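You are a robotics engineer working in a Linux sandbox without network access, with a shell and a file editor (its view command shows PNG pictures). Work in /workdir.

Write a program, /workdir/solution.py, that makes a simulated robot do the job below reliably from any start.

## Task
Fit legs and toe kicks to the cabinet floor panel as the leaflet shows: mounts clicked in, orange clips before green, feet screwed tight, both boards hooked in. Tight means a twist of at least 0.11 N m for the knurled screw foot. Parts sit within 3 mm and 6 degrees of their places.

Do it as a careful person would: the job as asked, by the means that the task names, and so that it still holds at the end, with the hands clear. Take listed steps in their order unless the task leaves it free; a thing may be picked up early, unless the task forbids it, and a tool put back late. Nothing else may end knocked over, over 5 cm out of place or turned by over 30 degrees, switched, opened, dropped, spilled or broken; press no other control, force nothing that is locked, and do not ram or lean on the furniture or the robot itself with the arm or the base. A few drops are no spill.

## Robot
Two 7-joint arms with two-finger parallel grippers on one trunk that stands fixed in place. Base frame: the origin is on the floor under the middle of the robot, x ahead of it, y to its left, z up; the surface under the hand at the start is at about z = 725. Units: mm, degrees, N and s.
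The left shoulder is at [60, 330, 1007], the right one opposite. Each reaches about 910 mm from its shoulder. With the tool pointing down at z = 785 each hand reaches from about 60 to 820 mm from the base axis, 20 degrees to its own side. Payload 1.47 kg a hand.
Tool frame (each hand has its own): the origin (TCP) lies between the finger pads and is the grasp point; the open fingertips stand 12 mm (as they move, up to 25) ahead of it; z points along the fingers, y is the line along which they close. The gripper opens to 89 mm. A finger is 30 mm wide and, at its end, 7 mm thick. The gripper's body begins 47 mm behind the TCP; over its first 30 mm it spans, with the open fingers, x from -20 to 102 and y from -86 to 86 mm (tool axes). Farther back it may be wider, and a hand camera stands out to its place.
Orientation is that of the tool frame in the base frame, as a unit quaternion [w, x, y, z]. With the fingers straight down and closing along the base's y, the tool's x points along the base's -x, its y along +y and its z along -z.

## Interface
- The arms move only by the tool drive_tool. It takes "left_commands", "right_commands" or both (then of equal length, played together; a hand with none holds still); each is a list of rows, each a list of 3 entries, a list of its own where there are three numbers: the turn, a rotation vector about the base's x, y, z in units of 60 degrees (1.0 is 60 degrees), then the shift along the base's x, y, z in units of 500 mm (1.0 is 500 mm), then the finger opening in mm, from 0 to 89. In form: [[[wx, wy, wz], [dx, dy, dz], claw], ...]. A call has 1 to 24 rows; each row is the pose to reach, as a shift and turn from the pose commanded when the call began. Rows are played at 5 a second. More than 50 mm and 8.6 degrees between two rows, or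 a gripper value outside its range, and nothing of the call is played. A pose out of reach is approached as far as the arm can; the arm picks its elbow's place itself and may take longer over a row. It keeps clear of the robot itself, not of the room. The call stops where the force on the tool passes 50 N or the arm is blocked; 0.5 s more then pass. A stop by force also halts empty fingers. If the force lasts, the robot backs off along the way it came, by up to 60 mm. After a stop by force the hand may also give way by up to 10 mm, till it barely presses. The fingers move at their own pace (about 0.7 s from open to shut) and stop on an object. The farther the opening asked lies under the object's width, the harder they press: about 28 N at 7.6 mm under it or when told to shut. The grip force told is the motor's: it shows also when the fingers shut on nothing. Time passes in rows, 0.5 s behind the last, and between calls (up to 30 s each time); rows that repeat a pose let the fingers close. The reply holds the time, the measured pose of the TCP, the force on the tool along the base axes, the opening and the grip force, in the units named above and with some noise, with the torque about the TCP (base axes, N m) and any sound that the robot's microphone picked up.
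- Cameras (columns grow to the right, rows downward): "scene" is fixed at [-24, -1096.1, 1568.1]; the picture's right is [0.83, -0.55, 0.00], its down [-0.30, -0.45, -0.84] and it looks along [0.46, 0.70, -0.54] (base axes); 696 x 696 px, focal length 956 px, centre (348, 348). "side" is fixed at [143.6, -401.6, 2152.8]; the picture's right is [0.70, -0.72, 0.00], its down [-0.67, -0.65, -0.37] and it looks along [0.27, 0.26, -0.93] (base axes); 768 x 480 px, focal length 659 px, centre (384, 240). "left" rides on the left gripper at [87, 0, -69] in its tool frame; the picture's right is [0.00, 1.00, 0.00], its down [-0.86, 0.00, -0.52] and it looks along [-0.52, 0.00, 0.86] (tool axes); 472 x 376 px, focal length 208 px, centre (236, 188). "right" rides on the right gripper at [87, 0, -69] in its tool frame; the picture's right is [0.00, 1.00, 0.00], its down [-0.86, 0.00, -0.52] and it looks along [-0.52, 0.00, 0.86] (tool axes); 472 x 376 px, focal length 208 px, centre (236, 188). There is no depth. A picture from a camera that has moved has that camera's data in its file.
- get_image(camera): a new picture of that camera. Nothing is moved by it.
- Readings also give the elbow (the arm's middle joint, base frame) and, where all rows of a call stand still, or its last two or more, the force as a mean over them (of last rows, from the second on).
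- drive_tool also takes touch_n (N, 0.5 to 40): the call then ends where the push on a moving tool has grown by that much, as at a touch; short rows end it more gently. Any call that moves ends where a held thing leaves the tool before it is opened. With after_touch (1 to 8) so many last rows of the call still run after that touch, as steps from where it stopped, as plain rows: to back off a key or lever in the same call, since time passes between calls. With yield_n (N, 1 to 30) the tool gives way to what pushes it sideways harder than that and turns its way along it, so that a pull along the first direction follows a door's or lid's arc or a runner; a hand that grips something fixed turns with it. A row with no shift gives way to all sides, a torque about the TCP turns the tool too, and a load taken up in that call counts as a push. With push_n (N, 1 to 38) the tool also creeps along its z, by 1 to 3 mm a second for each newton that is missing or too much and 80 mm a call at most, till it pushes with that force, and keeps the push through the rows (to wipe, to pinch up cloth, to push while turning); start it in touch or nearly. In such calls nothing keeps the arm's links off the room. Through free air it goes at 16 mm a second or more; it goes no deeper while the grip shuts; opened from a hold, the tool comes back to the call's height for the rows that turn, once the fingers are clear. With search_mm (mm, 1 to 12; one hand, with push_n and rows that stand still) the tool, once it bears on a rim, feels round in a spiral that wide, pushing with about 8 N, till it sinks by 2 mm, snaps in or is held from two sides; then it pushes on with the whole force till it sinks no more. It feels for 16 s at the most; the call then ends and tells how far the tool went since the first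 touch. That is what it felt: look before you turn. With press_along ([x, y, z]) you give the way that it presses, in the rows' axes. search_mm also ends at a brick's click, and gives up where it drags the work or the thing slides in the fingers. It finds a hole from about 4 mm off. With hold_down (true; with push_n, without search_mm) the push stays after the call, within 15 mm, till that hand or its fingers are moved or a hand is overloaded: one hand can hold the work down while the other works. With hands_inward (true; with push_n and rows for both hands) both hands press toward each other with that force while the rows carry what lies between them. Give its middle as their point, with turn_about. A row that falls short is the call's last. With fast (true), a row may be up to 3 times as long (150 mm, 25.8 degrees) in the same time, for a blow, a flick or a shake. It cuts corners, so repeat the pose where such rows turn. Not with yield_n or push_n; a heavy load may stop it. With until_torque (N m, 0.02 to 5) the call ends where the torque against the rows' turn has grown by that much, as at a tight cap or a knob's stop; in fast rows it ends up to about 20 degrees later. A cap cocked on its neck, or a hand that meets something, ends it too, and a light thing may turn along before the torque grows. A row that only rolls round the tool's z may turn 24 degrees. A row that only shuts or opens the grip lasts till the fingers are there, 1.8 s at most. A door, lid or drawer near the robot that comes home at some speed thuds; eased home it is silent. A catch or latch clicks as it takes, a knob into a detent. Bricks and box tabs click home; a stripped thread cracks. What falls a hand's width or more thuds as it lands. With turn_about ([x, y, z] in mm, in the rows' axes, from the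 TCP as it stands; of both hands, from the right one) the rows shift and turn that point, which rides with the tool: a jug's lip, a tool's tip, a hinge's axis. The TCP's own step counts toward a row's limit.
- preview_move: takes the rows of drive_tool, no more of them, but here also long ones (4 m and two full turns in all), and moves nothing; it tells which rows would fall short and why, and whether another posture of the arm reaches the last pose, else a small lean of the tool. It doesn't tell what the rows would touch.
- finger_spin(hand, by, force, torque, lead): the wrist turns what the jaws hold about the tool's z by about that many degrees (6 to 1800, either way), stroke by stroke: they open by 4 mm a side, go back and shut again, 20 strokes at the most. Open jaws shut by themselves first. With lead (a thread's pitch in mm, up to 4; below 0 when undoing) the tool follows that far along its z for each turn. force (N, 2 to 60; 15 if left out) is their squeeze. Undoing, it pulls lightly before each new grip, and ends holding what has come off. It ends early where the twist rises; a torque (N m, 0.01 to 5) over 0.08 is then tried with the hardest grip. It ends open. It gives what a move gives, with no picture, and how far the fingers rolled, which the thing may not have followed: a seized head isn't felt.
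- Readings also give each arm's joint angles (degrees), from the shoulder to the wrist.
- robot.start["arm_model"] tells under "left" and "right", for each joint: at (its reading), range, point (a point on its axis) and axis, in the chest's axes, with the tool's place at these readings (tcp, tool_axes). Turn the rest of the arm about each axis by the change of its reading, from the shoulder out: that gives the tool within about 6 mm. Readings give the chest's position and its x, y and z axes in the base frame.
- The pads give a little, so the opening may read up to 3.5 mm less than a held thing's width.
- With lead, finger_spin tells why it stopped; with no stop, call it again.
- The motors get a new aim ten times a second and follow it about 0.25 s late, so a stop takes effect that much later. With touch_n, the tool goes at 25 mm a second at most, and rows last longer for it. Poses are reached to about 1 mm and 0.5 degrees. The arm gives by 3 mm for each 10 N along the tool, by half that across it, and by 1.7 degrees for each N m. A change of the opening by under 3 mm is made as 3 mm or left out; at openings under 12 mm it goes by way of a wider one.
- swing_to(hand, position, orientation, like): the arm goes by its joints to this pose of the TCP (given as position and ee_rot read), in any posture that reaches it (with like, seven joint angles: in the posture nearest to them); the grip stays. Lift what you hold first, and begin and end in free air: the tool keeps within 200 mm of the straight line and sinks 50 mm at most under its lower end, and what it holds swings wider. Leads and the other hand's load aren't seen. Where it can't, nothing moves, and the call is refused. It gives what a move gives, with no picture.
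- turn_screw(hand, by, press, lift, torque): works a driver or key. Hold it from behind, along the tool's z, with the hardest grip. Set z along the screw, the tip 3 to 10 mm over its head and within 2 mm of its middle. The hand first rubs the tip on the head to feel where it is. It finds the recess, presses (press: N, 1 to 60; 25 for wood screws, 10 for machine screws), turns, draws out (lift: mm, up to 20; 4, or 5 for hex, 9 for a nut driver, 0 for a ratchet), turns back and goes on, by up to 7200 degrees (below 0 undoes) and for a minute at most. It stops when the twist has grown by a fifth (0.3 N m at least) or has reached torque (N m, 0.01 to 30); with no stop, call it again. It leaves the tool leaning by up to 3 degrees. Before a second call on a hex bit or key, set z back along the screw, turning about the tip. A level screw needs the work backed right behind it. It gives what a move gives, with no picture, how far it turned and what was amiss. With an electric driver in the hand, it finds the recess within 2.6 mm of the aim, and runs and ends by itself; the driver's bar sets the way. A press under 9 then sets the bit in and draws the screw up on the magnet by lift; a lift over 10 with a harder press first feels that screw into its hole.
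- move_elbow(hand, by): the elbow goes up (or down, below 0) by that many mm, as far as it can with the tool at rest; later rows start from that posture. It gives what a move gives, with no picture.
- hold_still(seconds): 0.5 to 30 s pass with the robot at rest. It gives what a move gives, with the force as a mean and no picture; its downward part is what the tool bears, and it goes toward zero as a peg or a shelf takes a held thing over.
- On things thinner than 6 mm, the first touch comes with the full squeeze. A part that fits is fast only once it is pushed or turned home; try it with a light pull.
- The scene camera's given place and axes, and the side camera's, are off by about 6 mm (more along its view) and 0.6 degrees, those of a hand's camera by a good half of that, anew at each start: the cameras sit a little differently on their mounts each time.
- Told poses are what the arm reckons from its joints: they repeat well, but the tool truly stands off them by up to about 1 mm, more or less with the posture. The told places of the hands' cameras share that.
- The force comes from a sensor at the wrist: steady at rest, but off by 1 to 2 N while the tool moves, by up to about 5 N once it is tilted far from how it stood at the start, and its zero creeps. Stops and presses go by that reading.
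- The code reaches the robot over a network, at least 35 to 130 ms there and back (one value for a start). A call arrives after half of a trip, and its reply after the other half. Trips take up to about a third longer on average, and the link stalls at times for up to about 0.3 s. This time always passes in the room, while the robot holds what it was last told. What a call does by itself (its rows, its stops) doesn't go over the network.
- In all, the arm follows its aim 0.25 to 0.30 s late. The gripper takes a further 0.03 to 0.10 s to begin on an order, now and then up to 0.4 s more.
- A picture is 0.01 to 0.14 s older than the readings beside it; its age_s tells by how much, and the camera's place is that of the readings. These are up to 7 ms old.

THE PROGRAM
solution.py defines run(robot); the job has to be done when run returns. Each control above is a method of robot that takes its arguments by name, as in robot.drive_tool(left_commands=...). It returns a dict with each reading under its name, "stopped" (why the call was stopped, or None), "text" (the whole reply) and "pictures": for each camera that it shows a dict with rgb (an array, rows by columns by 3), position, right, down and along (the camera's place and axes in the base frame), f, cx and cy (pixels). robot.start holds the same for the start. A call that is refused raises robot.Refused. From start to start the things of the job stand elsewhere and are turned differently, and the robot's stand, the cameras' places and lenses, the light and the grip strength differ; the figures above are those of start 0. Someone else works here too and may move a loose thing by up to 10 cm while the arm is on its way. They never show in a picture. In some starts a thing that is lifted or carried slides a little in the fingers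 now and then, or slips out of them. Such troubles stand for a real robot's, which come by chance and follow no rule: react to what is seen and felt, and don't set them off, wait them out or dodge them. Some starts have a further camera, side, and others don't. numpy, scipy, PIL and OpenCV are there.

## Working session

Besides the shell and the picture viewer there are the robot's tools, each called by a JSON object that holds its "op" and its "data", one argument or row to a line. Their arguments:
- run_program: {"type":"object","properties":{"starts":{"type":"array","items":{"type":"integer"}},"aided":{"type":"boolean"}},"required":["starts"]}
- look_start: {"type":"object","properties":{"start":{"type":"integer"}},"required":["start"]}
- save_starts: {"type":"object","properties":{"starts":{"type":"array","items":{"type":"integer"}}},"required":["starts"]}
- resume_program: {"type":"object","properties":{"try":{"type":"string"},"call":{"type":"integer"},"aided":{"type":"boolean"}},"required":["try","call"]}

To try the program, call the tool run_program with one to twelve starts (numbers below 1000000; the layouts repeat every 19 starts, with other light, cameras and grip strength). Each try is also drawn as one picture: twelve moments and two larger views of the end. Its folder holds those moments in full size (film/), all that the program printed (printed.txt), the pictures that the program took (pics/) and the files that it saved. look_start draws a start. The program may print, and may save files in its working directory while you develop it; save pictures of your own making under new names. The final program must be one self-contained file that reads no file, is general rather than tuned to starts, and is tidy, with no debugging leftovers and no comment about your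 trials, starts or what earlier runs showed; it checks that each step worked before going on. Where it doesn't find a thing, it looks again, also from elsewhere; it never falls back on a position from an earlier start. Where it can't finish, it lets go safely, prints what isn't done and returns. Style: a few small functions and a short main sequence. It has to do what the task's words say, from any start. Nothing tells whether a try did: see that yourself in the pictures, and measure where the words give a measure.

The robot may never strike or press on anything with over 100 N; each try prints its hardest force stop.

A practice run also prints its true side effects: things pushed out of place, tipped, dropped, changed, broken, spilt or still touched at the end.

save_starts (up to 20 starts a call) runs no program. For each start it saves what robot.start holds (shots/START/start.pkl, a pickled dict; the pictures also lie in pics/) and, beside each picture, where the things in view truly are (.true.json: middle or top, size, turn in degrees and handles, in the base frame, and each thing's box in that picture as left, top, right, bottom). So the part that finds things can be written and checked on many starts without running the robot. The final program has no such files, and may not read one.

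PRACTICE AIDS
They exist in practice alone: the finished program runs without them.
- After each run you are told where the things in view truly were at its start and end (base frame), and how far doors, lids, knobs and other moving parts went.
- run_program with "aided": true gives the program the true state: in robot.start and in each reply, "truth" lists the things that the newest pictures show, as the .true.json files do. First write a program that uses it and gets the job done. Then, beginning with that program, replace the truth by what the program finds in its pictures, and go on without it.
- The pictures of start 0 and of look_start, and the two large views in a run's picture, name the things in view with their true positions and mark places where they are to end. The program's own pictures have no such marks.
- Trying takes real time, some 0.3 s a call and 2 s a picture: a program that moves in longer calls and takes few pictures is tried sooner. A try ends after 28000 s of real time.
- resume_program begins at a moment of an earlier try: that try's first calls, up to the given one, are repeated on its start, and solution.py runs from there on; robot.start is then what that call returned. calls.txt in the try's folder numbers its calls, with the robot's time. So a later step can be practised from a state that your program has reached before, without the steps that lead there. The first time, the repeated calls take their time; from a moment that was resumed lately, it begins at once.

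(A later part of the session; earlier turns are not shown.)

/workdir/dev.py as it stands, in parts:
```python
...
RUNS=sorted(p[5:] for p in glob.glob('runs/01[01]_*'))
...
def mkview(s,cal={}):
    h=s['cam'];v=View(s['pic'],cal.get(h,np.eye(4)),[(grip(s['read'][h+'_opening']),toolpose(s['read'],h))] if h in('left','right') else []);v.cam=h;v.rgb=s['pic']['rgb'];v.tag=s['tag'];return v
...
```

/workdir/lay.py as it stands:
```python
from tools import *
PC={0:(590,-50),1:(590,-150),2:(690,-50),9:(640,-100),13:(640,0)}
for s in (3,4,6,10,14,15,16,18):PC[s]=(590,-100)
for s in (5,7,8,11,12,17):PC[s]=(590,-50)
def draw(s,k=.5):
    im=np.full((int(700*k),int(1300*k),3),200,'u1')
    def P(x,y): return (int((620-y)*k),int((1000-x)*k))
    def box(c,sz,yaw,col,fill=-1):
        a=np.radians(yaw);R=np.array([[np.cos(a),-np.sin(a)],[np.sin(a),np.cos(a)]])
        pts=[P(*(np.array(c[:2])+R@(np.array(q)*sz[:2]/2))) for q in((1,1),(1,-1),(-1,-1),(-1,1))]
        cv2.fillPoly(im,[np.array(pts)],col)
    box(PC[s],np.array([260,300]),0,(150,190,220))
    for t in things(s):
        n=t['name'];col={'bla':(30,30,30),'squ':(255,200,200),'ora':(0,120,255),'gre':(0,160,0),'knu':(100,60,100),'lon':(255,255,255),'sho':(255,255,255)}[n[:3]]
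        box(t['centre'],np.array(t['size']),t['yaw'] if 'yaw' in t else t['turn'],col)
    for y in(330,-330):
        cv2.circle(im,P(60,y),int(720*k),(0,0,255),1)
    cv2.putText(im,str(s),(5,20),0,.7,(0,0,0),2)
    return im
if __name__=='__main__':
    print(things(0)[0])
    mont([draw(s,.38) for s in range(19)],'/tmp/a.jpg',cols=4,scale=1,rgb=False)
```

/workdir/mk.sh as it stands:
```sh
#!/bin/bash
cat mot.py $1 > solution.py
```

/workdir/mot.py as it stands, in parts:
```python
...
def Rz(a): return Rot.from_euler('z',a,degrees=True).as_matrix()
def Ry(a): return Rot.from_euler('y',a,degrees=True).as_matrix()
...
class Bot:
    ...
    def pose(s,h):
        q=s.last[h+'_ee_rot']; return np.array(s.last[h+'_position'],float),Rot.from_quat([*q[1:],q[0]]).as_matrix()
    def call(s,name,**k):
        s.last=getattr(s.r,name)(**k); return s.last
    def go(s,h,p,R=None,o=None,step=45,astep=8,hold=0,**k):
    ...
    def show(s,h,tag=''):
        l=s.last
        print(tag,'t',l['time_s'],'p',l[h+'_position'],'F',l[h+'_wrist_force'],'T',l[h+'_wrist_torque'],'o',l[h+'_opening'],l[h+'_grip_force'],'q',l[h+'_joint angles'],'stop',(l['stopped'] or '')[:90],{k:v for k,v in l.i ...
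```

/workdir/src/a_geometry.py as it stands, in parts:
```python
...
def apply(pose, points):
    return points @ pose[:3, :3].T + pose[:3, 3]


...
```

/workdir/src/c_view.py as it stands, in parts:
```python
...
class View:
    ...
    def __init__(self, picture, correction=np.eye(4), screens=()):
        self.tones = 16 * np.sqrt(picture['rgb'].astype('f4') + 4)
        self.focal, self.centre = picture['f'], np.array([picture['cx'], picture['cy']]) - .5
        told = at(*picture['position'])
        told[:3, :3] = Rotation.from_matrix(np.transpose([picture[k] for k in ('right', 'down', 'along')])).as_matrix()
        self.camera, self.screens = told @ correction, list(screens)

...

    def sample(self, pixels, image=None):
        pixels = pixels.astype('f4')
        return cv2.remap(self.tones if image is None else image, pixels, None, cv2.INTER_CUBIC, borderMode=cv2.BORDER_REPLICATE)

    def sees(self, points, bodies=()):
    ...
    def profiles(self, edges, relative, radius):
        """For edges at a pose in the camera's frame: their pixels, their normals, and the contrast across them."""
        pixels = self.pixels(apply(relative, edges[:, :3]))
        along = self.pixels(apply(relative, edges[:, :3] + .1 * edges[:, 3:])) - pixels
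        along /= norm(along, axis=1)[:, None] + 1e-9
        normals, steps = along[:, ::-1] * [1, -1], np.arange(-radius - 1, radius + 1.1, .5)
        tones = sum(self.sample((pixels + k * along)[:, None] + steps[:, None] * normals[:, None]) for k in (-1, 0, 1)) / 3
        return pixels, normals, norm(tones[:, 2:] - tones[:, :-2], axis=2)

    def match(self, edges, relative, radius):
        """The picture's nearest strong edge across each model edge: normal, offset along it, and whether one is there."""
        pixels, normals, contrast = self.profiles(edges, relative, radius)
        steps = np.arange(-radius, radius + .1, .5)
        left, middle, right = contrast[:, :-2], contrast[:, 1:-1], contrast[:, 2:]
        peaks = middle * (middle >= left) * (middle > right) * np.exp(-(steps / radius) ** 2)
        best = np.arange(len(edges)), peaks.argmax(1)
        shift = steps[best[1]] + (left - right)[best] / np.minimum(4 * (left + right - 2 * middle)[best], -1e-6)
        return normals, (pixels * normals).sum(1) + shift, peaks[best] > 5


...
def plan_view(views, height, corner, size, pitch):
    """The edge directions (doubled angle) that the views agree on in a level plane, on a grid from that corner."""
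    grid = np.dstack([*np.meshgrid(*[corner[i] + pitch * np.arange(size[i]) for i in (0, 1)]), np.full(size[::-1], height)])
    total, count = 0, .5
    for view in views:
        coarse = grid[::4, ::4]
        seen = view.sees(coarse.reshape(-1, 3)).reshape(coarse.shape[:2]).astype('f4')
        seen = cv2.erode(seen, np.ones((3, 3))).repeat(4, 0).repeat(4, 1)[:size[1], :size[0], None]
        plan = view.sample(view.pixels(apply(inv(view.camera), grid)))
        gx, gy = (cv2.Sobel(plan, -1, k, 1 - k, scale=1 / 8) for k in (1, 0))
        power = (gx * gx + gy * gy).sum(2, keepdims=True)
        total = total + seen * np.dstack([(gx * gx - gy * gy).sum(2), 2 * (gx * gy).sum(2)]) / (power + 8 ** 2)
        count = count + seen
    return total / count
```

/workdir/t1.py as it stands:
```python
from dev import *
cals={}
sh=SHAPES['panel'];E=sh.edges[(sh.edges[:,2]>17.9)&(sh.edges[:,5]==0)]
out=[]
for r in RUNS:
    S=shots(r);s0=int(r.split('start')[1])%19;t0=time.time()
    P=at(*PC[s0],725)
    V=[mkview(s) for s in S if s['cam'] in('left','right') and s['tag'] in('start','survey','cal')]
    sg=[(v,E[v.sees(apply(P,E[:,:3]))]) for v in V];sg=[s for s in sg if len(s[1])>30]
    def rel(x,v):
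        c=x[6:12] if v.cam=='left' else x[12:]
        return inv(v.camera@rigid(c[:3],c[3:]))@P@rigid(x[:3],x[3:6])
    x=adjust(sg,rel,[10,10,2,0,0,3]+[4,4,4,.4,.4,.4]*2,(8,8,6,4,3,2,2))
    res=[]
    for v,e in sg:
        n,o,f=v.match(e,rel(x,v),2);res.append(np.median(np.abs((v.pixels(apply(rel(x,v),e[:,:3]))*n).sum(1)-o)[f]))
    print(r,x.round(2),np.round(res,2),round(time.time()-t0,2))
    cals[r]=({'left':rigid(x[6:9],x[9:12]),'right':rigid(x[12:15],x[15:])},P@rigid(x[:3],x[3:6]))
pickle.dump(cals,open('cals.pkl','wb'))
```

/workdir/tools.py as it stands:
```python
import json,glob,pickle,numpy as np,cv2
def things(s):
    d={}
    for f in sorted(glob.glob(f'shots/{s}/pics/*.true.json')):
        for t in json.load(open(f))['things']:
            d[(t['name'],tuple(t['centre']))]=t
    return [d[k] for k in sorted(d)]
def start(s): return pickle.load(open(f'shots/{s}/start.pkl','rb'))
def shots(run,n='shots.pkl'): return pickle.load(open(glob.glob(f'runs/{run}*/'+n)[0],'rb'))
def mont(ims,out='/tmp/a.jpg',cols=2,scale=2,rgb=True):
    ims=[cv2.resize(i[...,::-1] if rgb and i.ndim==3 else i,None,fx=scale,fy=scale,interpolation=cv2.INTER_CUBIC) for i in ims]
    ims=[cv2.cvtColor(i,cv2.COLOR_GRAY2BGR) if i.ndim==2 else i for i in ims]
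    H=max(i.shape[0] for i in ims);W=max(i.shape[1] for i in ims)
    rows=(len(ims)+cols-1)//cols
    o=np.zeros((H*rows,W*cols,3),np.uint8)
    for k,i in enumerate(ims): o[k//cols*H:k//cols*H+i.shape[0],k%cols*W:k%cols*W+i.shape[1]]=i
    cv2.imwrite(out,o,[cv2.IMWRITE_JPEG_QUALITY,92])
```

View /tmp/a.jpg

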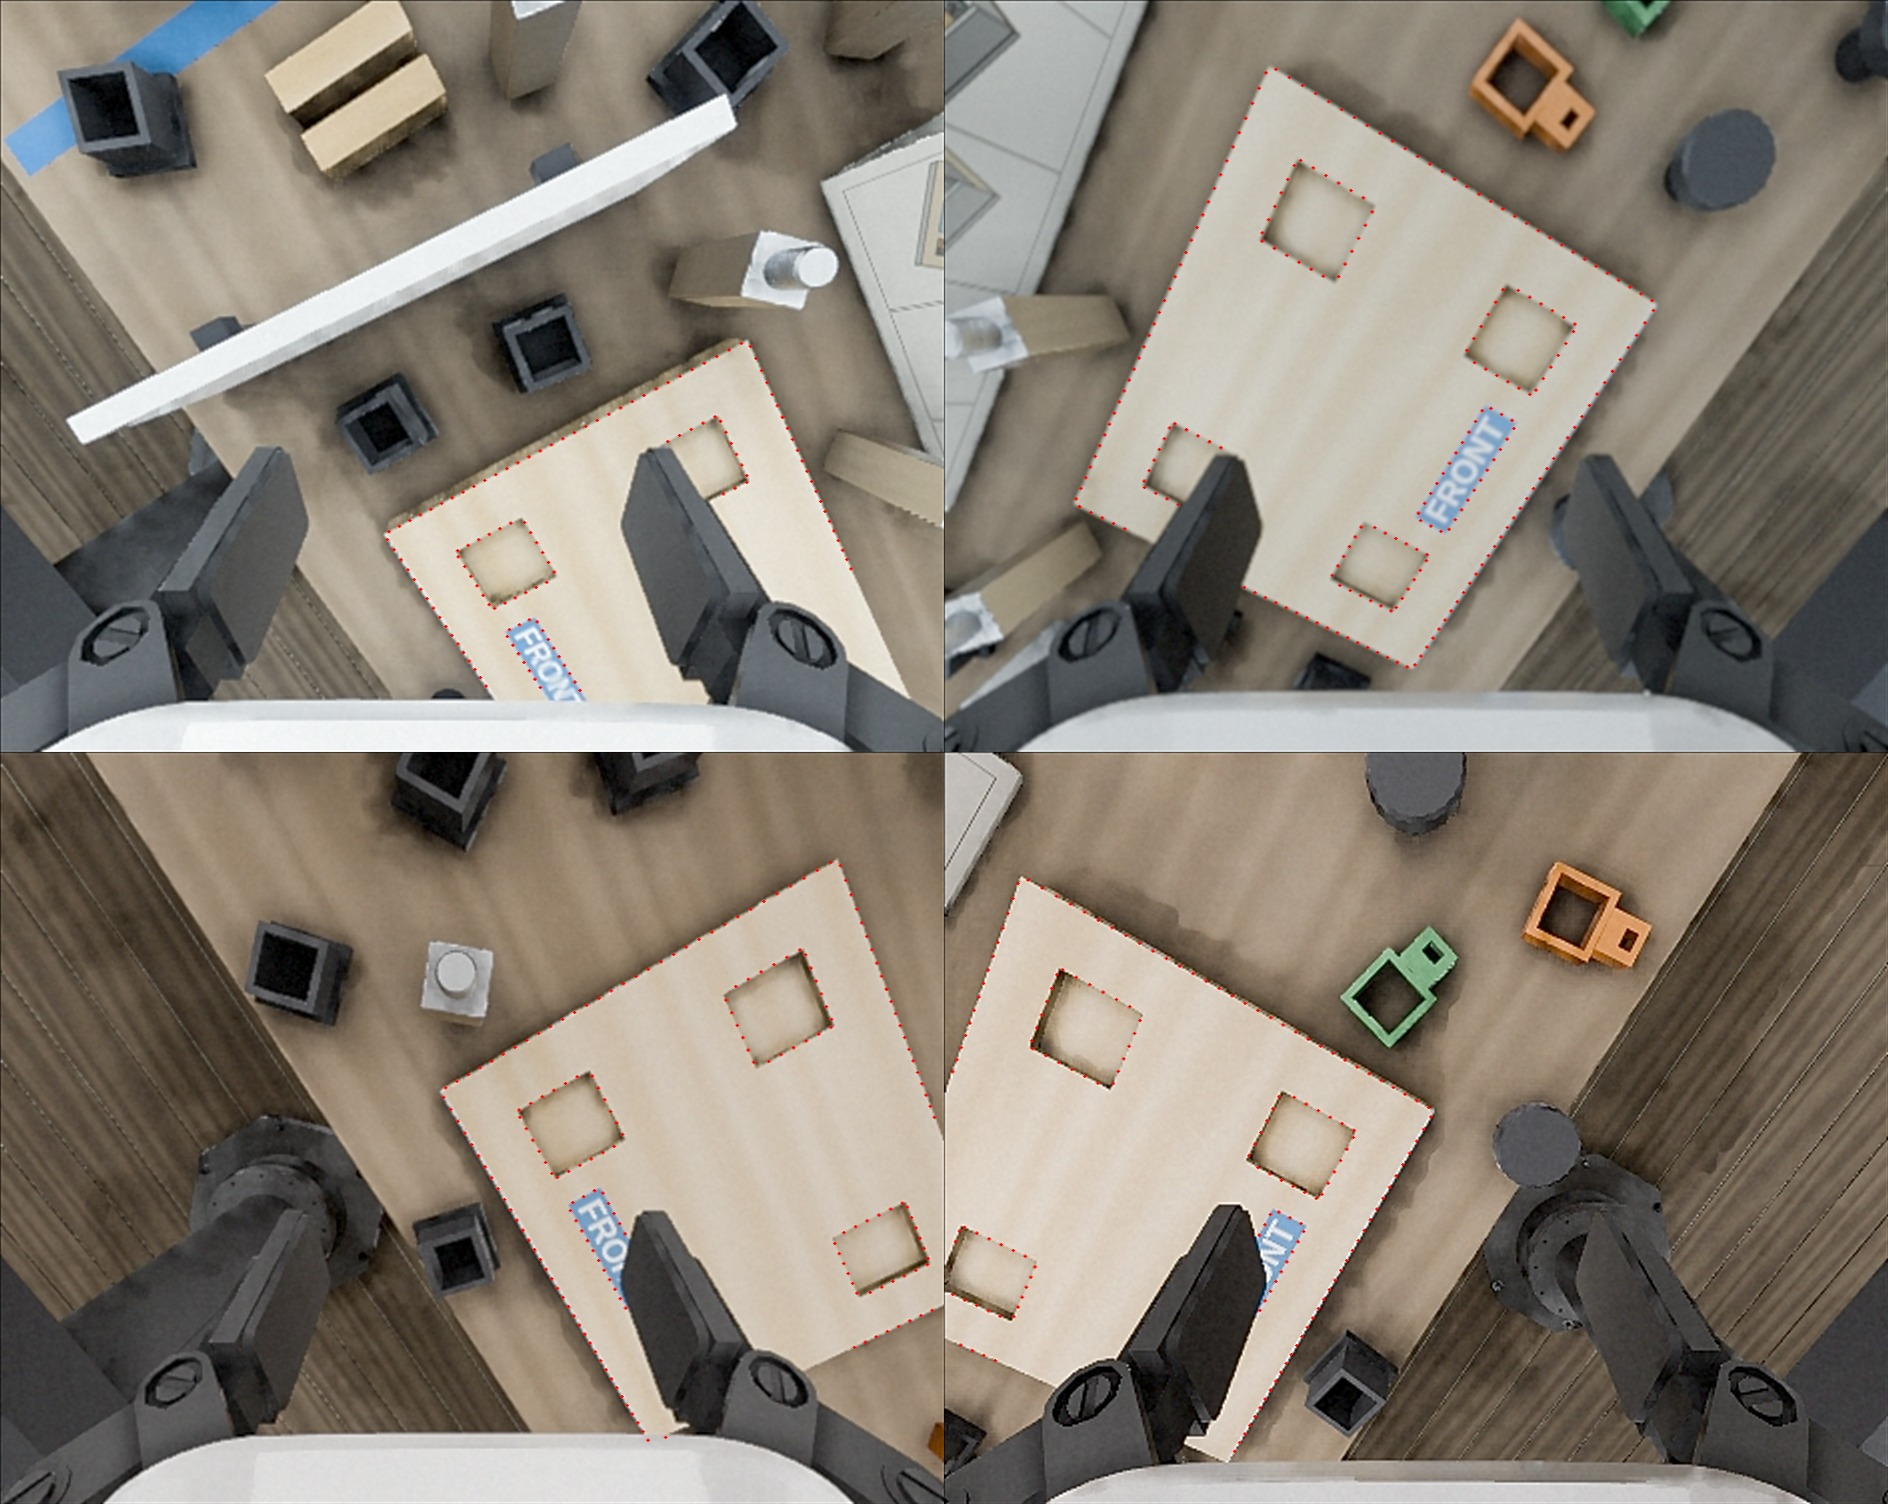

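```bash
cd /workdir && python3 - <<'E'
s=open('src/c_view.py').read()
s=s.replace("""        self.tones = 16 * np.sqrt(picture['rgb'].astype('f4') + 4)
""","""        self.light = (picture['rgb'].astype('f4') / 255) ** 2.2 + .002
""")
s=s.replace("""    def sample(self, pixels, image=None):
        pixels = pixels.astype('f4')
        return cv2.remap(self.tones if image is None else image, pixels, None, cv2.INTER_CUBIC, borderMode=cv2.BORDER_REPLICATE)
""","""    def sample(self, pixels):
        return np.maximum(cv2.remap(self.light, pixels.astype('f4'), None, cv2.INTER_CUBIC, borderMode=cv2.BORDER_REPLICATE), .002)
""")
s=s.replace("""        tones = sum(self.sample((pixels + k * along)[:, None] + steps[:, None] * normals[:, None]) for k in (-1, 0, 1)) / 3
        return pixels, normals, norm(tones[:, 2:] - tones[:, :-2], axis=2)
""","""        light = sum(self.sample((pixels + k * along)[:, None] + steps[:, None] * normals[:, None]) for k in (-1, 0, 1)) / 3
        return pixels, normals, 100 * norm(light[:, 2:] - light[:, :-2], axis=2) / light.mean((1, 2))[:, None] ** .7
""")
s=s.replace("plan = view.sample(view.pixels(apply(inv(view.camera), grid)))","plan = 333 * view.sample(view.pixels(apply(inv(view.camera), grid))) ** .3")
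s=s.replace("peaks[best] > 5","peaks[best] > 6")
open('src/c_view.py','w').write(s)
E
python3 t1.py | cut -c1-220; cat > t3.py <<'E'
from dev import *
import sys
cals=pickle.load(open('cals.pkl','rb'))
PERIOD={'mount':90,'leg':90,'foot':1,'orange clip':360,'long board':180,'short board':180}
def rim(shape):
    e=shape.edges;return e[(e[:,2]>.75*shape.high[2])&(e[:,5]==0)]
def candidates(kind,views,base,centre,reach,pitch=2.,n=8):
    shape=SHAPES[kind];e=rim(shape)
    if kind=='leg': e=e[(e[:,2]>90)|(np.abs(e[:,:2]).max(1)>14)]
    R=np.hypot(e[:,0],e[:,1]).max();corner=np.array(centre)-reach;size=tuple((2*np.array(reach)/pitch).astype(int))
    L=e[:,2].round();F={z:cv2.GaussianBlur(plan_view(views,base+z,corner,size,pitch).astype('f4'),(0,0),.7) for z in np.unique(L)}
    best=np.full(size[::-1],-1.);arg=best*0;k=int(R/pitch)+2
    for yaw in np.arange(0,PERIOD[kind],np.degrees(1.5*pitch/R)):
        T=at(yaw=yaw);p=apply(T,e[:,:3])[:,:2]/pitch+k;t=apply(T,e[:,3:]);w=np.c_[t[:,1]**2-t[:,0]**2,-2*t[:,0]*t[:,1]]/len(e)
        sc=0
        for z in F:
            K=np.zeros((2*k+1,2*k+1,2),'f4');m=L==z;np.add.at(K,tuple(p[m].round().astype(int).T[::-1]),w[m])
            sc=sc+sum(cv2.filter2D(np.ascontiguousarray(F[z][...,c]),-1,K[...,c],borderType=cv2.BORDER_CONSTANT) for c in(0,1))
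        arg[sc>best]=yaw;best=np.maximum(best,sc)
    out=[];b0=best.copy()
    for _ in range(n):
        i,j=np.unravel_index(best.argmax(),best.shape);out.append((best[i,j],corner[0]+j*pitch,corner[1]+i*pitch,arg[i,j]));cv2.circle(best,(int(j),int(i)),int(30/pitch),-1,-1)
    return out,b0
if __name__=='__main__':
  for r in RUNS:
    S=shots(r);cal,P=cals[r];T=pickle.load(open(f'runs/{r}/truth.pkl','rb'))
    V=[mkview(s,cal) for s in S if s['cam'] in('left','right') and s['tag']=='survey'];t0=time.time();line=''
    for kind,key in(('mount','mount'),('leg','cabinet leg'),('foot','foot'),('orange clip','clip'),('long board','long'),('short board','short')):
        c,b=candidates(kind,V,725+2*('board' in kind),(P[0,3]+60,P[1,3]),(310,560),n=2 if 'board' in kind else 6)
        line+=' | '+kind[:5]
        for sc,x,y,yaw in c:
            d=[(np.hypot(t['centre'][0]-x,t['centre'][1]-y),t['name']) for t in T];dd,nm=min(d)
            line+=f" {sc*100:.0f}"+('*' if dd<16 and key in nm else nm.split()[-1][0] if dd<25 else '?')
    print(r[4:],line,round(time.time()-t0,1))
E
python3 t3.py
```

```text
010_start1 [-0.13  0.34 -0.23  0.    0.    0.19  2.45  2.37  0.93  0.13 -0.19 -0.2   1.27 -0.17 -2.91  0.12 -0.17 -0.04] [0.22 0.17 0.72 0.2  0.37 0.27 0.28 0.14 0.45 0.18 0.13 0.14] 0.24
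010_start2 [ 0.06  0.16  0.19  0.    0.   -0.12 -0.93 -2.68 -9.12  0.17  0.11  0.14 -1.33  0.5   0.2  -0.24 -0.06  0.16] [0.3  0.35 0.63 0.23 0.32 0.37 0.16 0.21 0.22 0.15 0.18 0.23 0.12 0.11] 0.24
010_start6 [ 0.28 -1.19  1.17  0.    0.    0.03  0.41  0.21 -4.36 -0.13 -0.19 -0.48 -2.44  2.85  4.87  0.03  0.1   0.01] [0.16 0.32 0.31 0.14 0.26 0.16 0.31 0.12 0.41 0.66 0.36 0.28] 0.22
010_start9 [-0.65  0.12  2.94  0.    0.    0.02 -1.17  5.64 -3.49  0.09 -0.03 -0.33  5.23 -1.18 -3.82 -0.33  0.05  0.2 ] [0.28 0.12 0.12 0.31 0.37 0.18 0.34 0.17 0.32 0.32 0.17 0.28 0.46 0.23] 0.23
011_start19 [-0.6   0.31  0.94  0.    0.    0.22 -0.58  4.75 -4.71  0.18  0.01 -0.19 -0.59  3.4  -7.26 -0.18 -0.43  0.31] [0.25 0.1  0.14 0.35 0.36 0.28 0.17 0.26 0.18 0.2  0.3  0.35 0.46 0.18] 0.24
011_start22 [ -0.53  -0.45   0.94   0.     0.    -0.07  -0.25  -2.88 -12.16   0.03  -0.13   0.29  -2.26  -0.15   2.84  -0.21  -0.35   0.07] [0.28 0.43 0.16 0.29 0.22 0.55 0.22 0.18 0.47 0.25 0.64 0.34 0.72 0.21] 0.23
011_start23 [ 0.35  1.18  0.98  0.    0.    0.07 -0.87 -0.69 -6.32 -0.07  0.07 -0.21 -2.39  0.6   3.01 -0.24 -0.09 -0.3 ] [1.05 0.13 0.19 0.35 0.28 0.43 0.19 0.5  0.13 0.85 0.18 0.27 0.26 0.28] 0.23
011_start24 [ 0.31  0.17  0.23  0.    0.   -0.07 -0.54 -2.71  6.51 -0.07  0.08  0.46  0.01 -1.07  0.39  0.05 -0.18 -0.17] [0.16 0.17 0.25 0.11 0.32 0.25 0.29 0.16 0.35 0.18 0.34 0.33 1.07 0.21] 0.22
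011_start26 [-0.26  0.24 -1.93  0.    0.   -0.16 -1.04  0.44  0.99  0.2  -0.    0.11  3.63 -0.07  3.92  0.13 -0.07  0.21] [0.14 0.15 0.27 0.27 0.17 0.52 0.34 0.18 0.24 0.35 0.34 0.21 0.98 0.21] 0.31
011_start27 [-0.32  0.53 -1.32  0.    0.   -0.09  0.   -3.01  1.48  0.29  0.14  0.37 -0.81  3.86  3.4   0.06 -0.34  0.05] [0.13 0.09 0.14 0.17 0.17 0.15 0.12 0.13] 0.21
011_start29 [ 0.22  0.65  1.61  0.    0.    0.12 -4.56  0.93 -4.16  0.32  0.14 -0.26  2.39 -1.51  2.89  0.28  0.12 -0.22] [0.3  0.21 0.17 0.38 0.2  0.29 0.18 0.42 0.29 0.26 0.42 0.34 0.19 0.2 ] 0.25
011_start30 [-0.08  0.32  1.34  0.    0.    0.02  0.6  -0.43  1.78 -0.07  0.01 -0.05 -1.61 -3.48  3.81  0.23  0.33 -0.02] [0.46 0.15 0.32 0.16 0.05 0.19 0.31 0.16 0.31 0.19 0.32 0.22 0.71 0.12] 0.23
011_start31 [-0.76  0.19  0.88  0.    0.    0.22 -0.69  3.04 -1.65  0.14  0.32 -0.05 -3.76 -6.01 -2.08 -0.04 -0.23 -0.67] [0.18 0.19 0.13 0.31 0.56 0.35 0.26 0.4  0.23 0.51 0.22 0.45 0.61 0.21] 0.24
011_start32 [-0.9   0.1  -2.86  0.    0.   -0.06 -2.73  0.41  3.83 -0.33  0.12  0.45 -1.01 -4.12  6.11  0.26  0.12  0.43] [0.16 0.28 0.15 0.71 0.1  0.41 0.12 0.17 0.1  0.18 0.12 0.1  0.19 0.26] 0.22
011_start33 [-0.71  0.48  1.26  0.    0.    0.11  0.93  2.29  6.57  0.4  -0.38 -0.16 -0.11 -1.13 -7.07 -0.09  0.   -0.52] [0.35 0.2  0.13 0.14 0.31 0.35 0.22 0.36 0.19 0.29 0.2  0.12 0.24 0.16] 0.23
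011_start35 [ 0.27  0.01 -0.3   0.    0.   -0.2  -1.86 -2.59 -3.89 -0.22 -0.05 -0.08 -1.48 -0.19 -4.42  0.23 -0.22  0.25] [0.34 0.2  0.15 0.17 0.36 0.66 0.37 0.11 0.21 0.39 0.5  0.45 0.14 0.18] 0.23
start1  | mount 53? 42* 38* 38c 37* 31c | leg 52* 49* 46* 44* 33m 25? | foot 45? 37m 35? 34m 30* 30c | orang 62* 55* 54* 34c 31c 29? | long  55? 52k | short 66* 55? 12.0
start2  | mount 52* 49? 47* 41c 28? 25c | leg 56* 45* 44* 39* 29? 28? | foot 55? 54* 51* 50* 30? 29m | orang 64* 63* 62* 48* 34c 29m | long  69* 60? | short 70k 70k 10.3
start6  | mount 55* 50? 41* 35* 33c 32c | leg 52* 49* 46* 32m 30m 24? | foot 51* 43? 40? 37* 36? 36m | orang 65* 60* 60* 57* 36c 35c | long  50? 49? | short 63* 57? 9.6
start9  | mount 52? 45* 42* 40c 37c 30c | leg 51* 43* 41* 32m 30? 25c | foot 57? 55* 54* 45* 37? 35? | orang 61* 59* 57* 42* 37c 35c | long  56* 54k | short 68k 58? 10.9
start19  | mount 61* 54* 50? 33* 28c 26c | leg 49* 47* 45* 42* 28m 28m | foot 61* 50* 48? 44* 33? 33m | orang 69* 59* 56* 34* 34c 30c | long  67* 62? | short 68? 66k 10.4
start22  | mount 61* 49* 47? 38* 31c 30c | leg 49* 47* 42* 23m 23? 22? | foot 57* 56? 43* 41* 33? 32m | orang 62* 61* 61* 35c 35c 30c | long  49k 45? | short 58* 50? 11.9
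start23  | mount 59? 55* 49* 39* 29c 27c | leg 50* 49* 48* 40* 27? 27? | foot 56* 50* 45* 43? 38m 37m | orang 64* 61* 55* 51* 33c 31c | long  66* 61? | short 64k 64? 10.7
start24  | mount 55? 49* 41* 40* 31c 30c | leg 51* 50* 49* 36* 34m 32m | foot 52* 51* 45* 39? 36? 36m | orang 64* 64* 64* 60* 34c 34c | long  70* 63? | short 70? 68? 11.6
start26  | mount 57? 49* 46* 38* 29c 27c | leg 48* 46* 41* 33* 28m 27m | foot 61* 58? 50* 41? 38* 34m | orang 64* 63* 59* 58* 34? 33c | long  64* 54? | short 62k 61k 9.9
start27  | mount 59? 57c 56* 56c 54c 48* | leg 49m 41? 39c 39? 39? 37? | foot 60* 59* 54* 53? 53? 52? | orang 67* 65* 62* 46? 40m 38* | long  72* 62? | short 73? 72k 11.1
start29  | mount 56* 42? 38* 36* 33c 29c | leg 44* 43* 42* 39* 35m 31m | foot 57* 50? 35m 33m 33* 32m | orang 64* 59* 55* 51* 34c 32c | long  56k 56k | short 68* 59? 10.9
start30  | mount 56? 55* 51* 28? 28* 27? | leg 52* 51* 50* 47* 27? 25c | foot 58* 51* 50? 46* 38m 34m | orang 64* 62* 61* 56* 38c 35c | long  58* 54k | short 62* 58? 11.1
start31  | mount 52? 51* 51* 45* 34l 31c | leg 60* 50* 47* 36* 30? 28c | foot 54? 50* 48* 41* 36m 33m | orang 65* 65* 65* 56* 36c 33c | long  71* 64? | short 71k 71? 9.7
start32  | mount 62* 60? 58* 55c 54? 50c | leg 61* 55* 50* 48m 47? 46m | foot 65* 57* 56? 56* 51m 49? | orang 62* 60* 58* 56* 47? 42m | long  66? 65? | short 73? 68? 10.5
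start33  | mount 56* 54? 53* 46* 29c 27c | leg 51* 49* 46* 37m 31m 24m | foot 59* 54? 52* 38m 35m 35* | orang 66* 65* 64* 46* 34c 34c | long  55* 50k | short 64* 58k 11.0
start35  | mount 57* 53* 46* 41c 39? 35c | leg 53* 48* 43* 37* 33m 31c | foot 54* 50* 49* 48? 36m 35m | orang 66* 65* 65* 50* 34c 33c | long  64* 56? | short 63* 63k 10.0
```

```bash
cd /workdir && cat runs/011_start27/calls.txt | head -22; python3 -c "
from tools import *
for r in ['011_start27','011_start32']:
  S=shots(r)
  for s in S[4:10]:
    print(s['tag'],s['cam'],s['read']['left_position'],s['read']['right_position'],s['read']['left_joint angles'],s['read']['stopped'])
  print(S[4]['read']['text']);print(S[0]['read']['left_joint angles'],S[0]['read']['right_joint angles'])
"
```

```text
1 3.7 s drive_tool
2 4.5 s drive_tool
3 4.6 s get_image
4 4.7 s get_image
5 6.2 s drive_tool
6 6.3 s get_image
7 6.4 s get_image
8 7.2 s drive_tool
9 7.3 s get_image
10 7.3 s get_image
11 8.2 s drive_tool
12 8.2 s get_image
13 8.3 s get_image
14 8.4 s get_image
15 9.2 s drive_tool
16 9.2 s get_image
17 10.0 s drive_tool
18 10.1 s get_image
19 10.9 s drive_tool
20 13.2 s drive_tool
21 13.2 s get_image
22 15.6 s drive_tool
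survey left [468.0, 404.1, 1020.1] [509.2, -298.5, 1015.6] [-150.8, -100.1, 36.5, 105.5, 84.6, 155.6, 175.1] None
survey right [468.0, 404.1, 1020.1] [509.2, -298.5, 1015.6] [-150.8, -100.1, 36.5, 105.5, 84.6, 155.6, 175.1] None
survey left [467.6, 404.1, 1019.6] [523.8, -308.7, 1013.4] [-150.7, -100.2, 36.6, 105.7, 84.6, 155.5, 175.0] None
survey right [467.6, 404.1, 1019.6] [523.8, -308.7, 1013.4] [-150.7, -100.2, 36.6, 105.7, 84.6, 155.5, 175.0] None
survey left [467.6, 404.0, 1019.6] [536.0, -300.6, 1012.0] [-150.7, -100.2, 36.6, 105.7, 84.6, 155.5, 175.0] None
survey right [467.6, 404.0, 1019.6] [536.0, -300.6, 1012.0] [-150.7, -100.2, 36.6, 105.7, 84.6, 155.5, 175.0] None
time_s: 4.5
left_position: [468.0, 404.1, 1020.1]
left_ee_rot: [-0.081, -0.567, 0.818, -0.058]
left_wrist_force: [0.1, -0.1, 0.1]
left_wrist_torque: [0.03, 0.02, 0.0]
left_opening: 88.8
left_grip_force: 0.0
left_joint angles: [-150.8, -100.1, 36.5, 105.5, 84.6, 155.6, 175.1]
left_elbow: [332.9, 213.0, 997.0]
left hand out of reach, approached as far as the arm can: row 1 (row 1: joint 7 at its end (1 is at the shoulder); short by 5.0 mm and 8.0 degrees)
right_position: [509.2, -298.5, 1015.6]
right_ee_rot: [-0.096, 0.654, 0.746, 0.083]
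right_wrist_force: [0.0, -0.3, -0.1]
right_wrist_torque: [0.06, 0.01, -0.02]
right_opening: 88.8
right_grip_force: 0.1
right_joint angles: [9.5, -3.6, -12.2, 113.3, 14.2, 73.4, -104.7]
right_elbow: [94.3, -335.2, 1303.0]
left joints allow a turn about the tool's z of: [360.0, 0.0]
right joints allow a turn about the tool's z of: [280.0, -70.0]
chest position: [0.2, 0.0, 1007.1]
chest axes: [[1.0, 0.0, -0.0001], [0.0, 1.0, 0.0], [0.0001, 0.0, 1.0]]
[-49.1, -15.0, -4.9, 123.5, -1.3, 71.5, 126.6] [28.0, 0.1, 5.4, 110.5, 0.0, 69.5, -146.6]
survey left [527.0, 333.2, 1009.7] [496.5, -224.1, 1028.3] [-138.0, -95.9, 43.3, 97.7, 89.3, 145.3, 175.2] None
survey right [527.0, 333.2, 1009.7] [496.5, -224.1, 1028.3] [-138.0, -95.9, 43.3, 97.7, 89.3, 145.3, 175.2] None
survey left [527.2, 333.2, 1009.7] [512.6, -234.8, 1026.4] [-138.0, -95.9, 43.3, 97.8, 89.3, 145.2, 175.2] None
survey right [527.2, 333.2, 1009.7] [512.6, -234.8, 1026.4] [-138.0, -95.9, 43.3, 97.8, 89.3, 145.2, 175.2] None
survey left [527.1, 333.2, 1009.7] [524.7, -230.4, 1024.0] [-138.0, -95.9, 43.3, 97.7, 89.3, 145.2, 175.2] None
survey right [527.1, 333.2, 1009.7] [524.7, -230.4, 1024.0] [-138.0, -95.9, 43.3, 97.7, 89.3, 145.2, 175.2] None
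time_s: 3.1
left_position: [527.0, 333.2, 1009.7]
left_ee_rot: [-0.066, -0.414, 0.907, -0.029]
left_wrist_force: [-0.3, 0.1, -0.1]
left_wrist_torque: [-0.02, -0.04, 0.01]
left_opening: 88.8
left_grip_force: 0.0
left_joint angles: [-138.0, -95.9, 43.3, 97.7, 89.3, 145.3, 175.2]
left_elbow: [304.1, 159.0, 1014.8]
left hand out of reach, approached as far as the arm can: row 1 (row 1: joint 7 at its end (1 is at the shoulder); short by 4.0 mm and 8.0 degrees)
right_position: [496.5, -224.1, 1028.3]
right_ee_rot: [-0.081, 0.499, 0.861, 0.047]
right_wrist_force: [0.6, -0.3, 0.3]
right_wrist_torque: [0.01, 0.1, 0.0]
right_opening: 88.8
right_grip_force: 0.0
right_joint angles: [16.7, -2.8, -8.0, 109.7, 9.8, 77.2, -113.6]
right_elbow: [98.0, -326.1, 1301.9]
left joints allow a turn about the tool's z of: [350.0, 0.0]
right joints allow a turn about the tool's z of: [290.0, -60.0]
chest position: [0.1, 0.1, 1007.1]
chest axes: [[1.0, 0.0, 0.0001], [0.0, 1.0, 0.0001], [-0.0001, -0.0001, 1.0]]
[-98.3, -26.6, 84.8, 110.1, 27.7, 74.3, 157.8] [30.2, 1.8, 5.0, 101.8, -0.3, 76.5, -144.9]
```

```bash
cd /workdir && cat > e7.py <<'E'
def ori(psi,tilt): return Rz(psi)@Ry(-tilt)@np.diag([1.,-1,-1])
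def quat(R): q=Rot.from_matrix(R).as_quat();return [q[3],*q[:3]]
def run(robot):
    b=Bot(robot);np.set_printoptions(suppress=True,linewidth=200)
    for h,y in(('left',450),('right',-450)):
        b.call('swing_to',hand=h,position=[450,y,1000],orientation=quat(ori(0,15)),like=[0,0,0,115,0,60,0]);b.show(h,'swing')
    r=robot.preview_move(left_commands=[[[0,0,0],[.4,0,-.3],50],[[0,0,0],[1.2,0,-.3],50],[[0,0,2.9],[.4,0,-.3],50]]);print(r)
    r=robot.preview_move(left_commands=[[[0,0,0],[.4,0,-.3],50],[[0,0,1],[.4,0,-.3],50]]);print(r)
    h='left';rng=np.random.default_rng(0)
    for P,tilt in(((520,40,960),0),((720,40,960),15)):
        P=np.array(P,float);R=ori(0,tilt);b.go(h,P,R)
        def err(tag):
            p,Q=b.pose(h);print(tag,'t',b.last['time_s'],(p-P).round(2),Rot.from_matrix(Q@R.T).as_rotvec(degrees=True).round(2),b.last[h+'_wrist_force'])
        err('arrive');b.call('hold_still',seconds=.5);err('still');b.call('hold_still',seconds=1);err('still')
        for i in range(2): b.go(h,P,R);err('again')
        for d in([.5,0,0],[0,.5,0],[-1,0,0],[0,-1,0],[.3,.3,0],[2,-1,0]):
            P=P+d;b.go(h,P,R);err(str(d))
        for d in(-4,-4,-10,-20):
            P=P+[0,0,d];b.go(h,P,R,touch_n=3);err('down%d'%d)
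        b.call('hold_still',seconds=.5);err('still')
        for d in(3,-3,3,-3):
            P=P+[0,0,d];b.go(h,P,R,**({'touch_n':3} if d<0 else {}));err('peck%d'%d)
        P=P+[0,0,-20];b.go(h,P,R,step=2,touch_n=3);err('slow-20')
        P=P+[0,0,20];b.go(h,P,R);err('up')
        P=P+[0,0,-20];b.go(h,P,R,step=4);err('plain-20')
E
./mk.sh e7.py
```

```text
(no output)
```

{"op": "run_program", "data": {
  "starts": [27,26]
}}

```text
start 27: the program ran to its end; ended at 56 s after 50 calls; force stops 0; side effects: none; picture: runs/012_start27/film.png
truly, at the start (base frame, mm): square cabinet leg middle [748.0, 163.0, 772.0], turned -24.0 degrees; square cabinet leg middle [764.0, 281.0, 772.0], turned 135.0 degrees; square cabinet leg middle [760.0, -39.0, 772.0], turned -175.0 degrees; square cabinet leg middle [759.0, 222.0, 772.0], turned 39.0 degrees; orange kick clip middle [633.0, -259.0, 732.0], turned -114.0 degrees; orange kick clip middle [447.0, -384.0, 732.0], turned -174.0 degrees; green kick clip middle [702.0, -405.0, 732.0], turned -114.0 degrees; green kick clip middle [737.0, -265.0, 732.0], turned 21.0 degrees; long toe kick middle [550.0, 365.0, 779.0], turned 175.0 degrees; short toe kick middle [650.0, -513.0, 775.0], turned 22.0 degrees; black leg mount middle [486.0, 171.0, 740.0], turned -20.0 degrees; knurled screw foot middle [542.0, -318.0, 743.0], turned -101.0 degrees; black leg mount middle [513.0, 268.0, 740.0], turned -85.0 degrees; knurled screw foot middle [438.0, -295.0, 743.0], turned -13.0 degrees; black leg mount middle [600.0, 155.0, 740.0], turned 108.0 degrees; knurled screw foot middle [414.0, -179.0, 743.0], turned -115.0 degrees
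truly, at the end (base frame, mm): square cabinet leg middle [748.0, 163.0, 772.0], turned -24.0 degrees; square cabinet leg middle [764.0, 281.0, 772.0], turned 135.0 degrees; square cabinet leg middle [760.0, -39.0, 772.0], turned -175.0 degrees; square cabinet leg middle [759.0, 222.0, 772.0], turned 39.0 degrees; orange kick clip middle [633.0, -259.0, 732.0], turned -114.0 degrees; orange kick clip middle [447.0, -384.0, 732.0], turned -174.0 degrees; green kick clip middle [702.0, -405.0, 732.0], turned -114.0 degrees; green kick clip middle [737.0, -265.0, 732.0], turned 21.0 degrees; long toe kick middle [550.0, 365.0, 779.0], turned 175.0 degrees; short toe kick middle [650.0, -513.0, 775.0], turned 22.0 degrees; black leg mount middle [486.0, 171.0, 740.0], turned -20.0 degrees; knurled screw foot middle [542.0, -318.0, 743.0], turned -101.0 degrees; black leg mount middle [513.0, 268.0, 740.0], turned -85.0 degrees; knurled screw foot middle [438.0, -295.0, 743.0], turned -13.0 degrees; black leg mount middle [600.0, 155.0, 740.0], turned 108.0 degrees; knurled screw foot middle [414.0, -179.0, 743.0], turned -115.0 degrees
[-0.3 -0.3 -0.3] [-0.11  0.11  0.11] [0.2, 0.0, 0.0]
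[2, -1, 0] t 18.6 [ 0.1 -0.5 -0.1] [ 0.23 -0.23 -0.46] [0.0, 0.1, 0.0]
down-4 t 19.4 [0.  1.1 0.4] [-0.11  0.11  0.11] [0.2, 0.1, 0.1]
down-4 t 20.2 [-0.6 -0.3  0. ] [-0.11  0.11  0.11] [0.3, 0.0, 0.2]
down-10 t 21.2 [ 0.8  0.1 -0.6] [-0.11  0.11  0.11] [-0.1, 0.0, 0.1]
down-20 t 22.6 [-0.5 -0.6  0.4] [ 0.23 -0.34  0.  ] [0.1, 0.0, 0.4]
still t 23.6 [-0.5 -0.6  0.7] [ 0.23 -0.34  0.  ] [0.2, -0.1, 0.3]
peck3 t 24.4 [ 0.2  0.  -0.5] [-0.11  0.11  0.  ] [0.1, -0.2, -0.1]
peck-3 t 25.2 [0.2 0.  0.4] [-0.11  0.11  0.  ] [0.0, 0.1, 0.1]
peck3 t 26.0 [-0.2 -0.1  0.4] [ 0.34 -0.23  0.  ] [0.0, 0.0, 0.1]
peck-3 t 26.8 [ 0.5  0.1 -0.5] [-0.11  0.11  0.  ] [0.1, -0.1, 0.2]
slow-20 t 29.4 [-0.6  0.2 -0.2] [0.   0.11 0.  ] [0.0, 0.1, 0.2]
up t 30.2 [ 0.4 -0.2 -0.4] [-0.11  0.11  0.  ] [0.0, 0.1, -0.3]
plain-20 t 31.8 [-0.3  1.   0.5] [0.   0.23 0.  ] [0.1, 0.1, -0.1]
arrive t 33.4 [ 0.5 -0.9  0.4] [-0.1  -0.06 -0.13] [0.2, -0.3, 0.4]
still t 34.5 [ 0.2 -0.5 -0.1] [-0.1  -0.29 -0.13] [0.0, 0.2, -0.4]
still t 36.0 [ 0.2 -0.5 -0.1] [-0.1  -0.29 -0.13] [0.0, 0.3, -0.3]
again t 36.8 [ 0.2 -0.5 -0.1] [-0.1  -0.29 -0.13] [0.0, 0.1, 0.0]
again t 37.6 [-0.3  0.   0. ] [ 0.24 -0.06 -0.08] [0.1, -0.2, 0.1]
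[0.5, 0, 0] t 38.4 [0.1 0.2 0.1] [ 0.24  0.07 -0.08] [-0.2, -0.1, -0.2]
[0, 0.5, 0] t 39.2 [ 0.2 -0.2  0.4] [-0.06  0.41  0.45] [0.0, 0.1, 0.0]
[-1, 0, 0] t 40.0 [-0.4  0.2 -0.5] [-0.1  -0.29 -0.13] [0.3, 0.2, 0.1]
[0, -1, 0] t 40.8 [ 0.2 -0.1  0. ] [-0.1  -0.29 -0.13] [0.0, 0.4, -0.1]
[0.3, 0.3, 0] t 41.5 [ 0.1 -0.3 -0.1] [ 0.01  0.41 -0.11] [0.1, -0.1, -0.3]
[2, -1, 0] t 42.3 [-0.5  0.7  0.6] [ 0.24  0.05 -0.08] [0.1, 0.1, -0.4]
down-4 t 43.1 [ 0.2 -0.4 -0.2] [-0.04 -0.29  0.34] [-0.2, -0.2, 0.1]
down-4 t 43.9 [ 0.5 -0.3 -0.5] [-0.34  0.07 -0.04] [-0.1, 0.1, 0.0]
down-10 t 45.0 [-0.3  0.7  0.1] [ 0.24 -0.06 -0.08] [-0.3, -0.2, -0.1]
down-20 t 46.4 [ 0.3 -0.5  0. ] [ 0.24 -0.06 -0.08] [0.1, -0.1, 0.1]
still t 47.5 [ 0.2 -0.5  0.3] [ 0.24 -0.06 -0.08] [0.1, 0.0, 0.1]
peck3 t 48.3 [-0.6  0.6  0. ] [-0.34  0.05 -0.04] [-0.1, 0.2, -0.1]
peck-3 t 49.1 [ 0.2 -0.3 -1. ] [ 0.01  0.41 -0.11] [-0.4, 0.3, -0.1]
peck3 t 49.9 [ 0.1 -0.3  1.2] [ 0.05 -0.29  0.47] [-0.2, 0.0, -0.1]
peck-3 t 50.6 [-0.5  0.4 -0.2] [ 0.01 -0.29 -0.11] [-0.2, 0.0, 0.0]
slow-20 t 53.2 [0.7 0.2 0.1] [0.  0.3 0. ] [-0.1, -0.1, 0.1]
up t 54.0 [-0.9 -0.4 -2.1] [-0.11  0.18 -0.01] [-0.1, -0.2, -1.0]
plain-20 t 55.6 [1.  0.  2.1] [ 0.24 -0.29 -0.08] [0.1, 0.1, 0.0]

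start 26: the program ran to its end; ended at 59 s after 50 calls; force stops 0; side effects: none; picture: runs/012_start26/film.png
truly, at the start (base frame, mm): square cabinet leg middle [715.0, 179.0, 772.0], turned -113.0 degrees; square cabinet leg middle [442.0, 176.0, 772.0], turned -119.0 degrees; square cabinet leg middle [518.0, 371.0, 772.0], turned -98.0 degrees; square cabinet leg middle [842.0, 243.0, 772.0], turned 49.0 degrees; orange kick clip middle [866.0, -383.0, 732.0], turned 164.0 degrees; orange kick clip middle [741.0, -306.0, 732.0], turned -157.0 degrees; green kick clip middle [736.0, -235.0, 732.0], turned -91.0 degrees; green kick clip middle [776.0, -399.0, 732.0], turned 148.0 degrees; long toe kick middle [713.0, 332.0, 779.0], turned -174.0 degrees; short toe kick middle [539.0, -498.0, 775.0], turned -25.0 degrees; black leg mount middle [414.0, 41.0, 740.0], turned 167.0 degrees; knurled screw foot middle [473.0, -278.0, 743.0], turned -100.0 degrees; black leg mount middle [464.0, 290.0, 740.0], turned -107.0 degrees; knurled screw foot middle [442.0, -386.0, 743.0], turned 28.0 degrees; black leg mount middle [722.0, 243.0, 740.0], turned 170.0 degrees; knurled screw foot middle [623.0, -256.0, 743.0], turned -175.0 degrees
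truly, at the end (base frame, mm): square cabinet leg middle [715.0, 179.0, 772.0], turned -113.0 degrees; square cabinet leg middle [442.0, 176.0, 772.0], turned -119.0 degrees; square cabinet leg middle [518.0, 371.0, 772.0], turned -98.0 degrees; square cabinet leg middle [842.0, 243.0, 772.0], turned 49.0 degrees; orange kick clip middle [866.0, -383.0, 732.0], turned 164.0 degrees; orange kick clip middle [741.0, -306.0, 732.0], turned -157.0 degrees; green kick clip middle [736.0, -235.0, 732.0], turned -91.0 degrees; green kick clip middle [776.0, -399.0, 732.0], turned 148.0 degrees; long toe kick middle [713.0, 332.0, 779.0], turned -174.0 degrees; short toe kick middle [539.0, -498.0, 775.0], turned -25.0 degrees; black leg mount middle [414.0, 41.0, 740.0], turned 167.0 degrees; knurled screw foot middle [473.0, -278.0, 743.0], turned -100.0 degrees; black leg mount middle [464.0, 290.0, 740.0], turned -107.0 degrees; knurled screw foot middle [442.0, -386.0, 743.0], turned 28.0 degrees; black leg mount middle [722.0, 243.0, 740.0], turned 170.0 degrees; knurled screw foot middle [623.0, -256.0, 743.0], turned -175.0 degrees
0] t 18.2 [0.2 0.5 1. ] [ 0.34  0.34 -0.46] [-0.1, 0.0, -0.5]
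[2, -1, 0] t 19.1 [-0.1 -0.3 -0.2] [-0.11  0.    0.11] [-0.2, -0.1, -0.3]
down-4 t 19.9 [-0.1 -0.4 -0.7] [0. 0. 0.] [0.2, -0.2, -0.2]
down-4 t 20.8 [0.5 0.5 0.1] [0.   0.   0.11] [0.2, -0.5, -0.3]
down-10 t 21.8 [-0.1  0.   0.7] [0. 0. 0.] [0.2, 0.0, -0.1]
down-20 t 23.2 [-0.9 -0.2 -0.5] [-0.11  0.    0.11] [0.2, -0.2, -0.3]
still t 24.4 [-0.9 -0.2 -0.2] [-0.11  0.    0.  ] [0.1, -0.2, -0.2]
peck3 t 25.2 [ 0.7  0.  -0.4] [0. 0. 0.] [-0.2, -0.1, -0.1]
peck-3 t 26.0 [0.  0.4 0.6] [-0.11  0.    0.  ] [-0.1, 0.0, -0.1]
peck3 t 26.8 [ 0.   0.5 -0.2] [-0.11 -0.11  0.  ] [0.0, 0.4, -0.5]
peck-3 t 27.7 [-0.3 -1.1  0. ] [ 0.34 -0.34  0.11] [0.1, -0.4, -0.3]
slow-20 t 30.5 [ 0.5  0.  -0.5] [0.   0.11 0.11] [-0.2, -0.2, -0.4]
up t 31.4 [-0.1  0.2  0.2] [ 0.    0.23 -0.46] [0.0, 0.2, -0.9]
plain-20 t 33.2 [-0.4  0.   0.5] [0.11 0.23 0.11] [0.1, -0.4, -0.3]
arrive t 34.8 [-0.1 -0.3 -0.3] [-0.1  -0.17 -0.13] [0.5, 0.0, -0.7]
still t 35.9 [ 0.   0.  -0.6] [-0.1  -0.4  -0.13] [0.4, -0.3, -0.8]
still t 37.5 [ 0.   0.  -0.5] [-0.1  -0.4  -0.13] [0.4, -0.2, -0.7]
again t 38.4 [ 0.1 -0.1  0.7] [-0.21  0.3  -0.14] [0.2, -0.3, -0.9]
again t 39.2 [ 0.3 -0.2 -0.4] [ 0.3  -0.06  0.39] [0.5, 0.0, -0.8]
[0.5, 0, 0] t 40.0 [-0.4 -0.3 -0.3] [-0.1  -0.4  -0.13] [0.2, 0.0, -0.8]
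[0, 0.5, 0] t 40.9 [ 0.5  0.5 -0.3] [-0.21  0.3  -0.14] [0.4, -0.2, -0.8]
[-1, 0, 0] t 41.7 [0.2 0.6 0.9] [ 0.17 -0.06  0.48] [0.6, 0.0, -0.6]
[0, -1, 0] t 42.5 [-0.1  0.1 -0.5] [ 0.14 -0.06 -0.21] [0.4, -0.2, -0.7]
[0.3, 0.3, 0] t 43.4 [-0.4 -0.4  0.2] [-0.21  0.3  -0.14] [0.4, -0.2, -0.6]
[2, -1, 0] t 44.2 [0.  0.  0.3] [ 0.24 -0.06 -0.08] [0.3, -0.2, -0.9]
down-4 t 45.0 [-0.3  0.  -0.9] [ 0.   -0.29  0.  ] [0.4, 0.0, -0.9]
down-4 t 45.9 [0.3 0.1 0.4] [-0.1   0.3  -0.13] [0.4, 0.0, -0.6]
down-10 t 47.1 [ 0.1 -0.1 -0.3] [-0.14  0.05  0.21] [0.3, -0.4, -0.8]
down-20 t 48.5 [-0.1 -0.2  0.3] [-0.14  0.05  0.21] [0.3, 0.1, -0.4]
still t 49.6 [-0.2 -0.2  0.6] [-0.14  0.05  0.21] [0.3, -0.1, -0.6]
peck3 t 50.4 [-0.2 -0.2 -0.1] [ 0.27 -0.4  -0.31] [0.1, -0.3, -0.8]
peck-3 t 51.3 [0.3 0.4 0.2] [-0.04  0.05  0.34] [0.1, -0.4, -0.8]
peck3 t 52.1 [ 0.   0.4 -0.1] [-0.07 -0.06 -0.36] [0.3, -0.2, -0.5]
peck-3 t 52.9 [ 0.  -0.5  0.9] [0.2  0.3  0.26] [0.6, 0.0, -0.2]
slow-20 t 55.9 [ 0.2 -0.1 -1. ] [-0.03 -0.06  0.23] [0.6, 0.2, -0.7]
up t 56.9 [0.2 0.3 0.1] [-0.07 -0.06 -0.36] [0.4, 0.0, -0.9]
plain-20 t 58.7 [-0.1 -0.1 -0.4] [-0.13 -0.06  0.1 ] [0.4, 0.2, -0.9]
```

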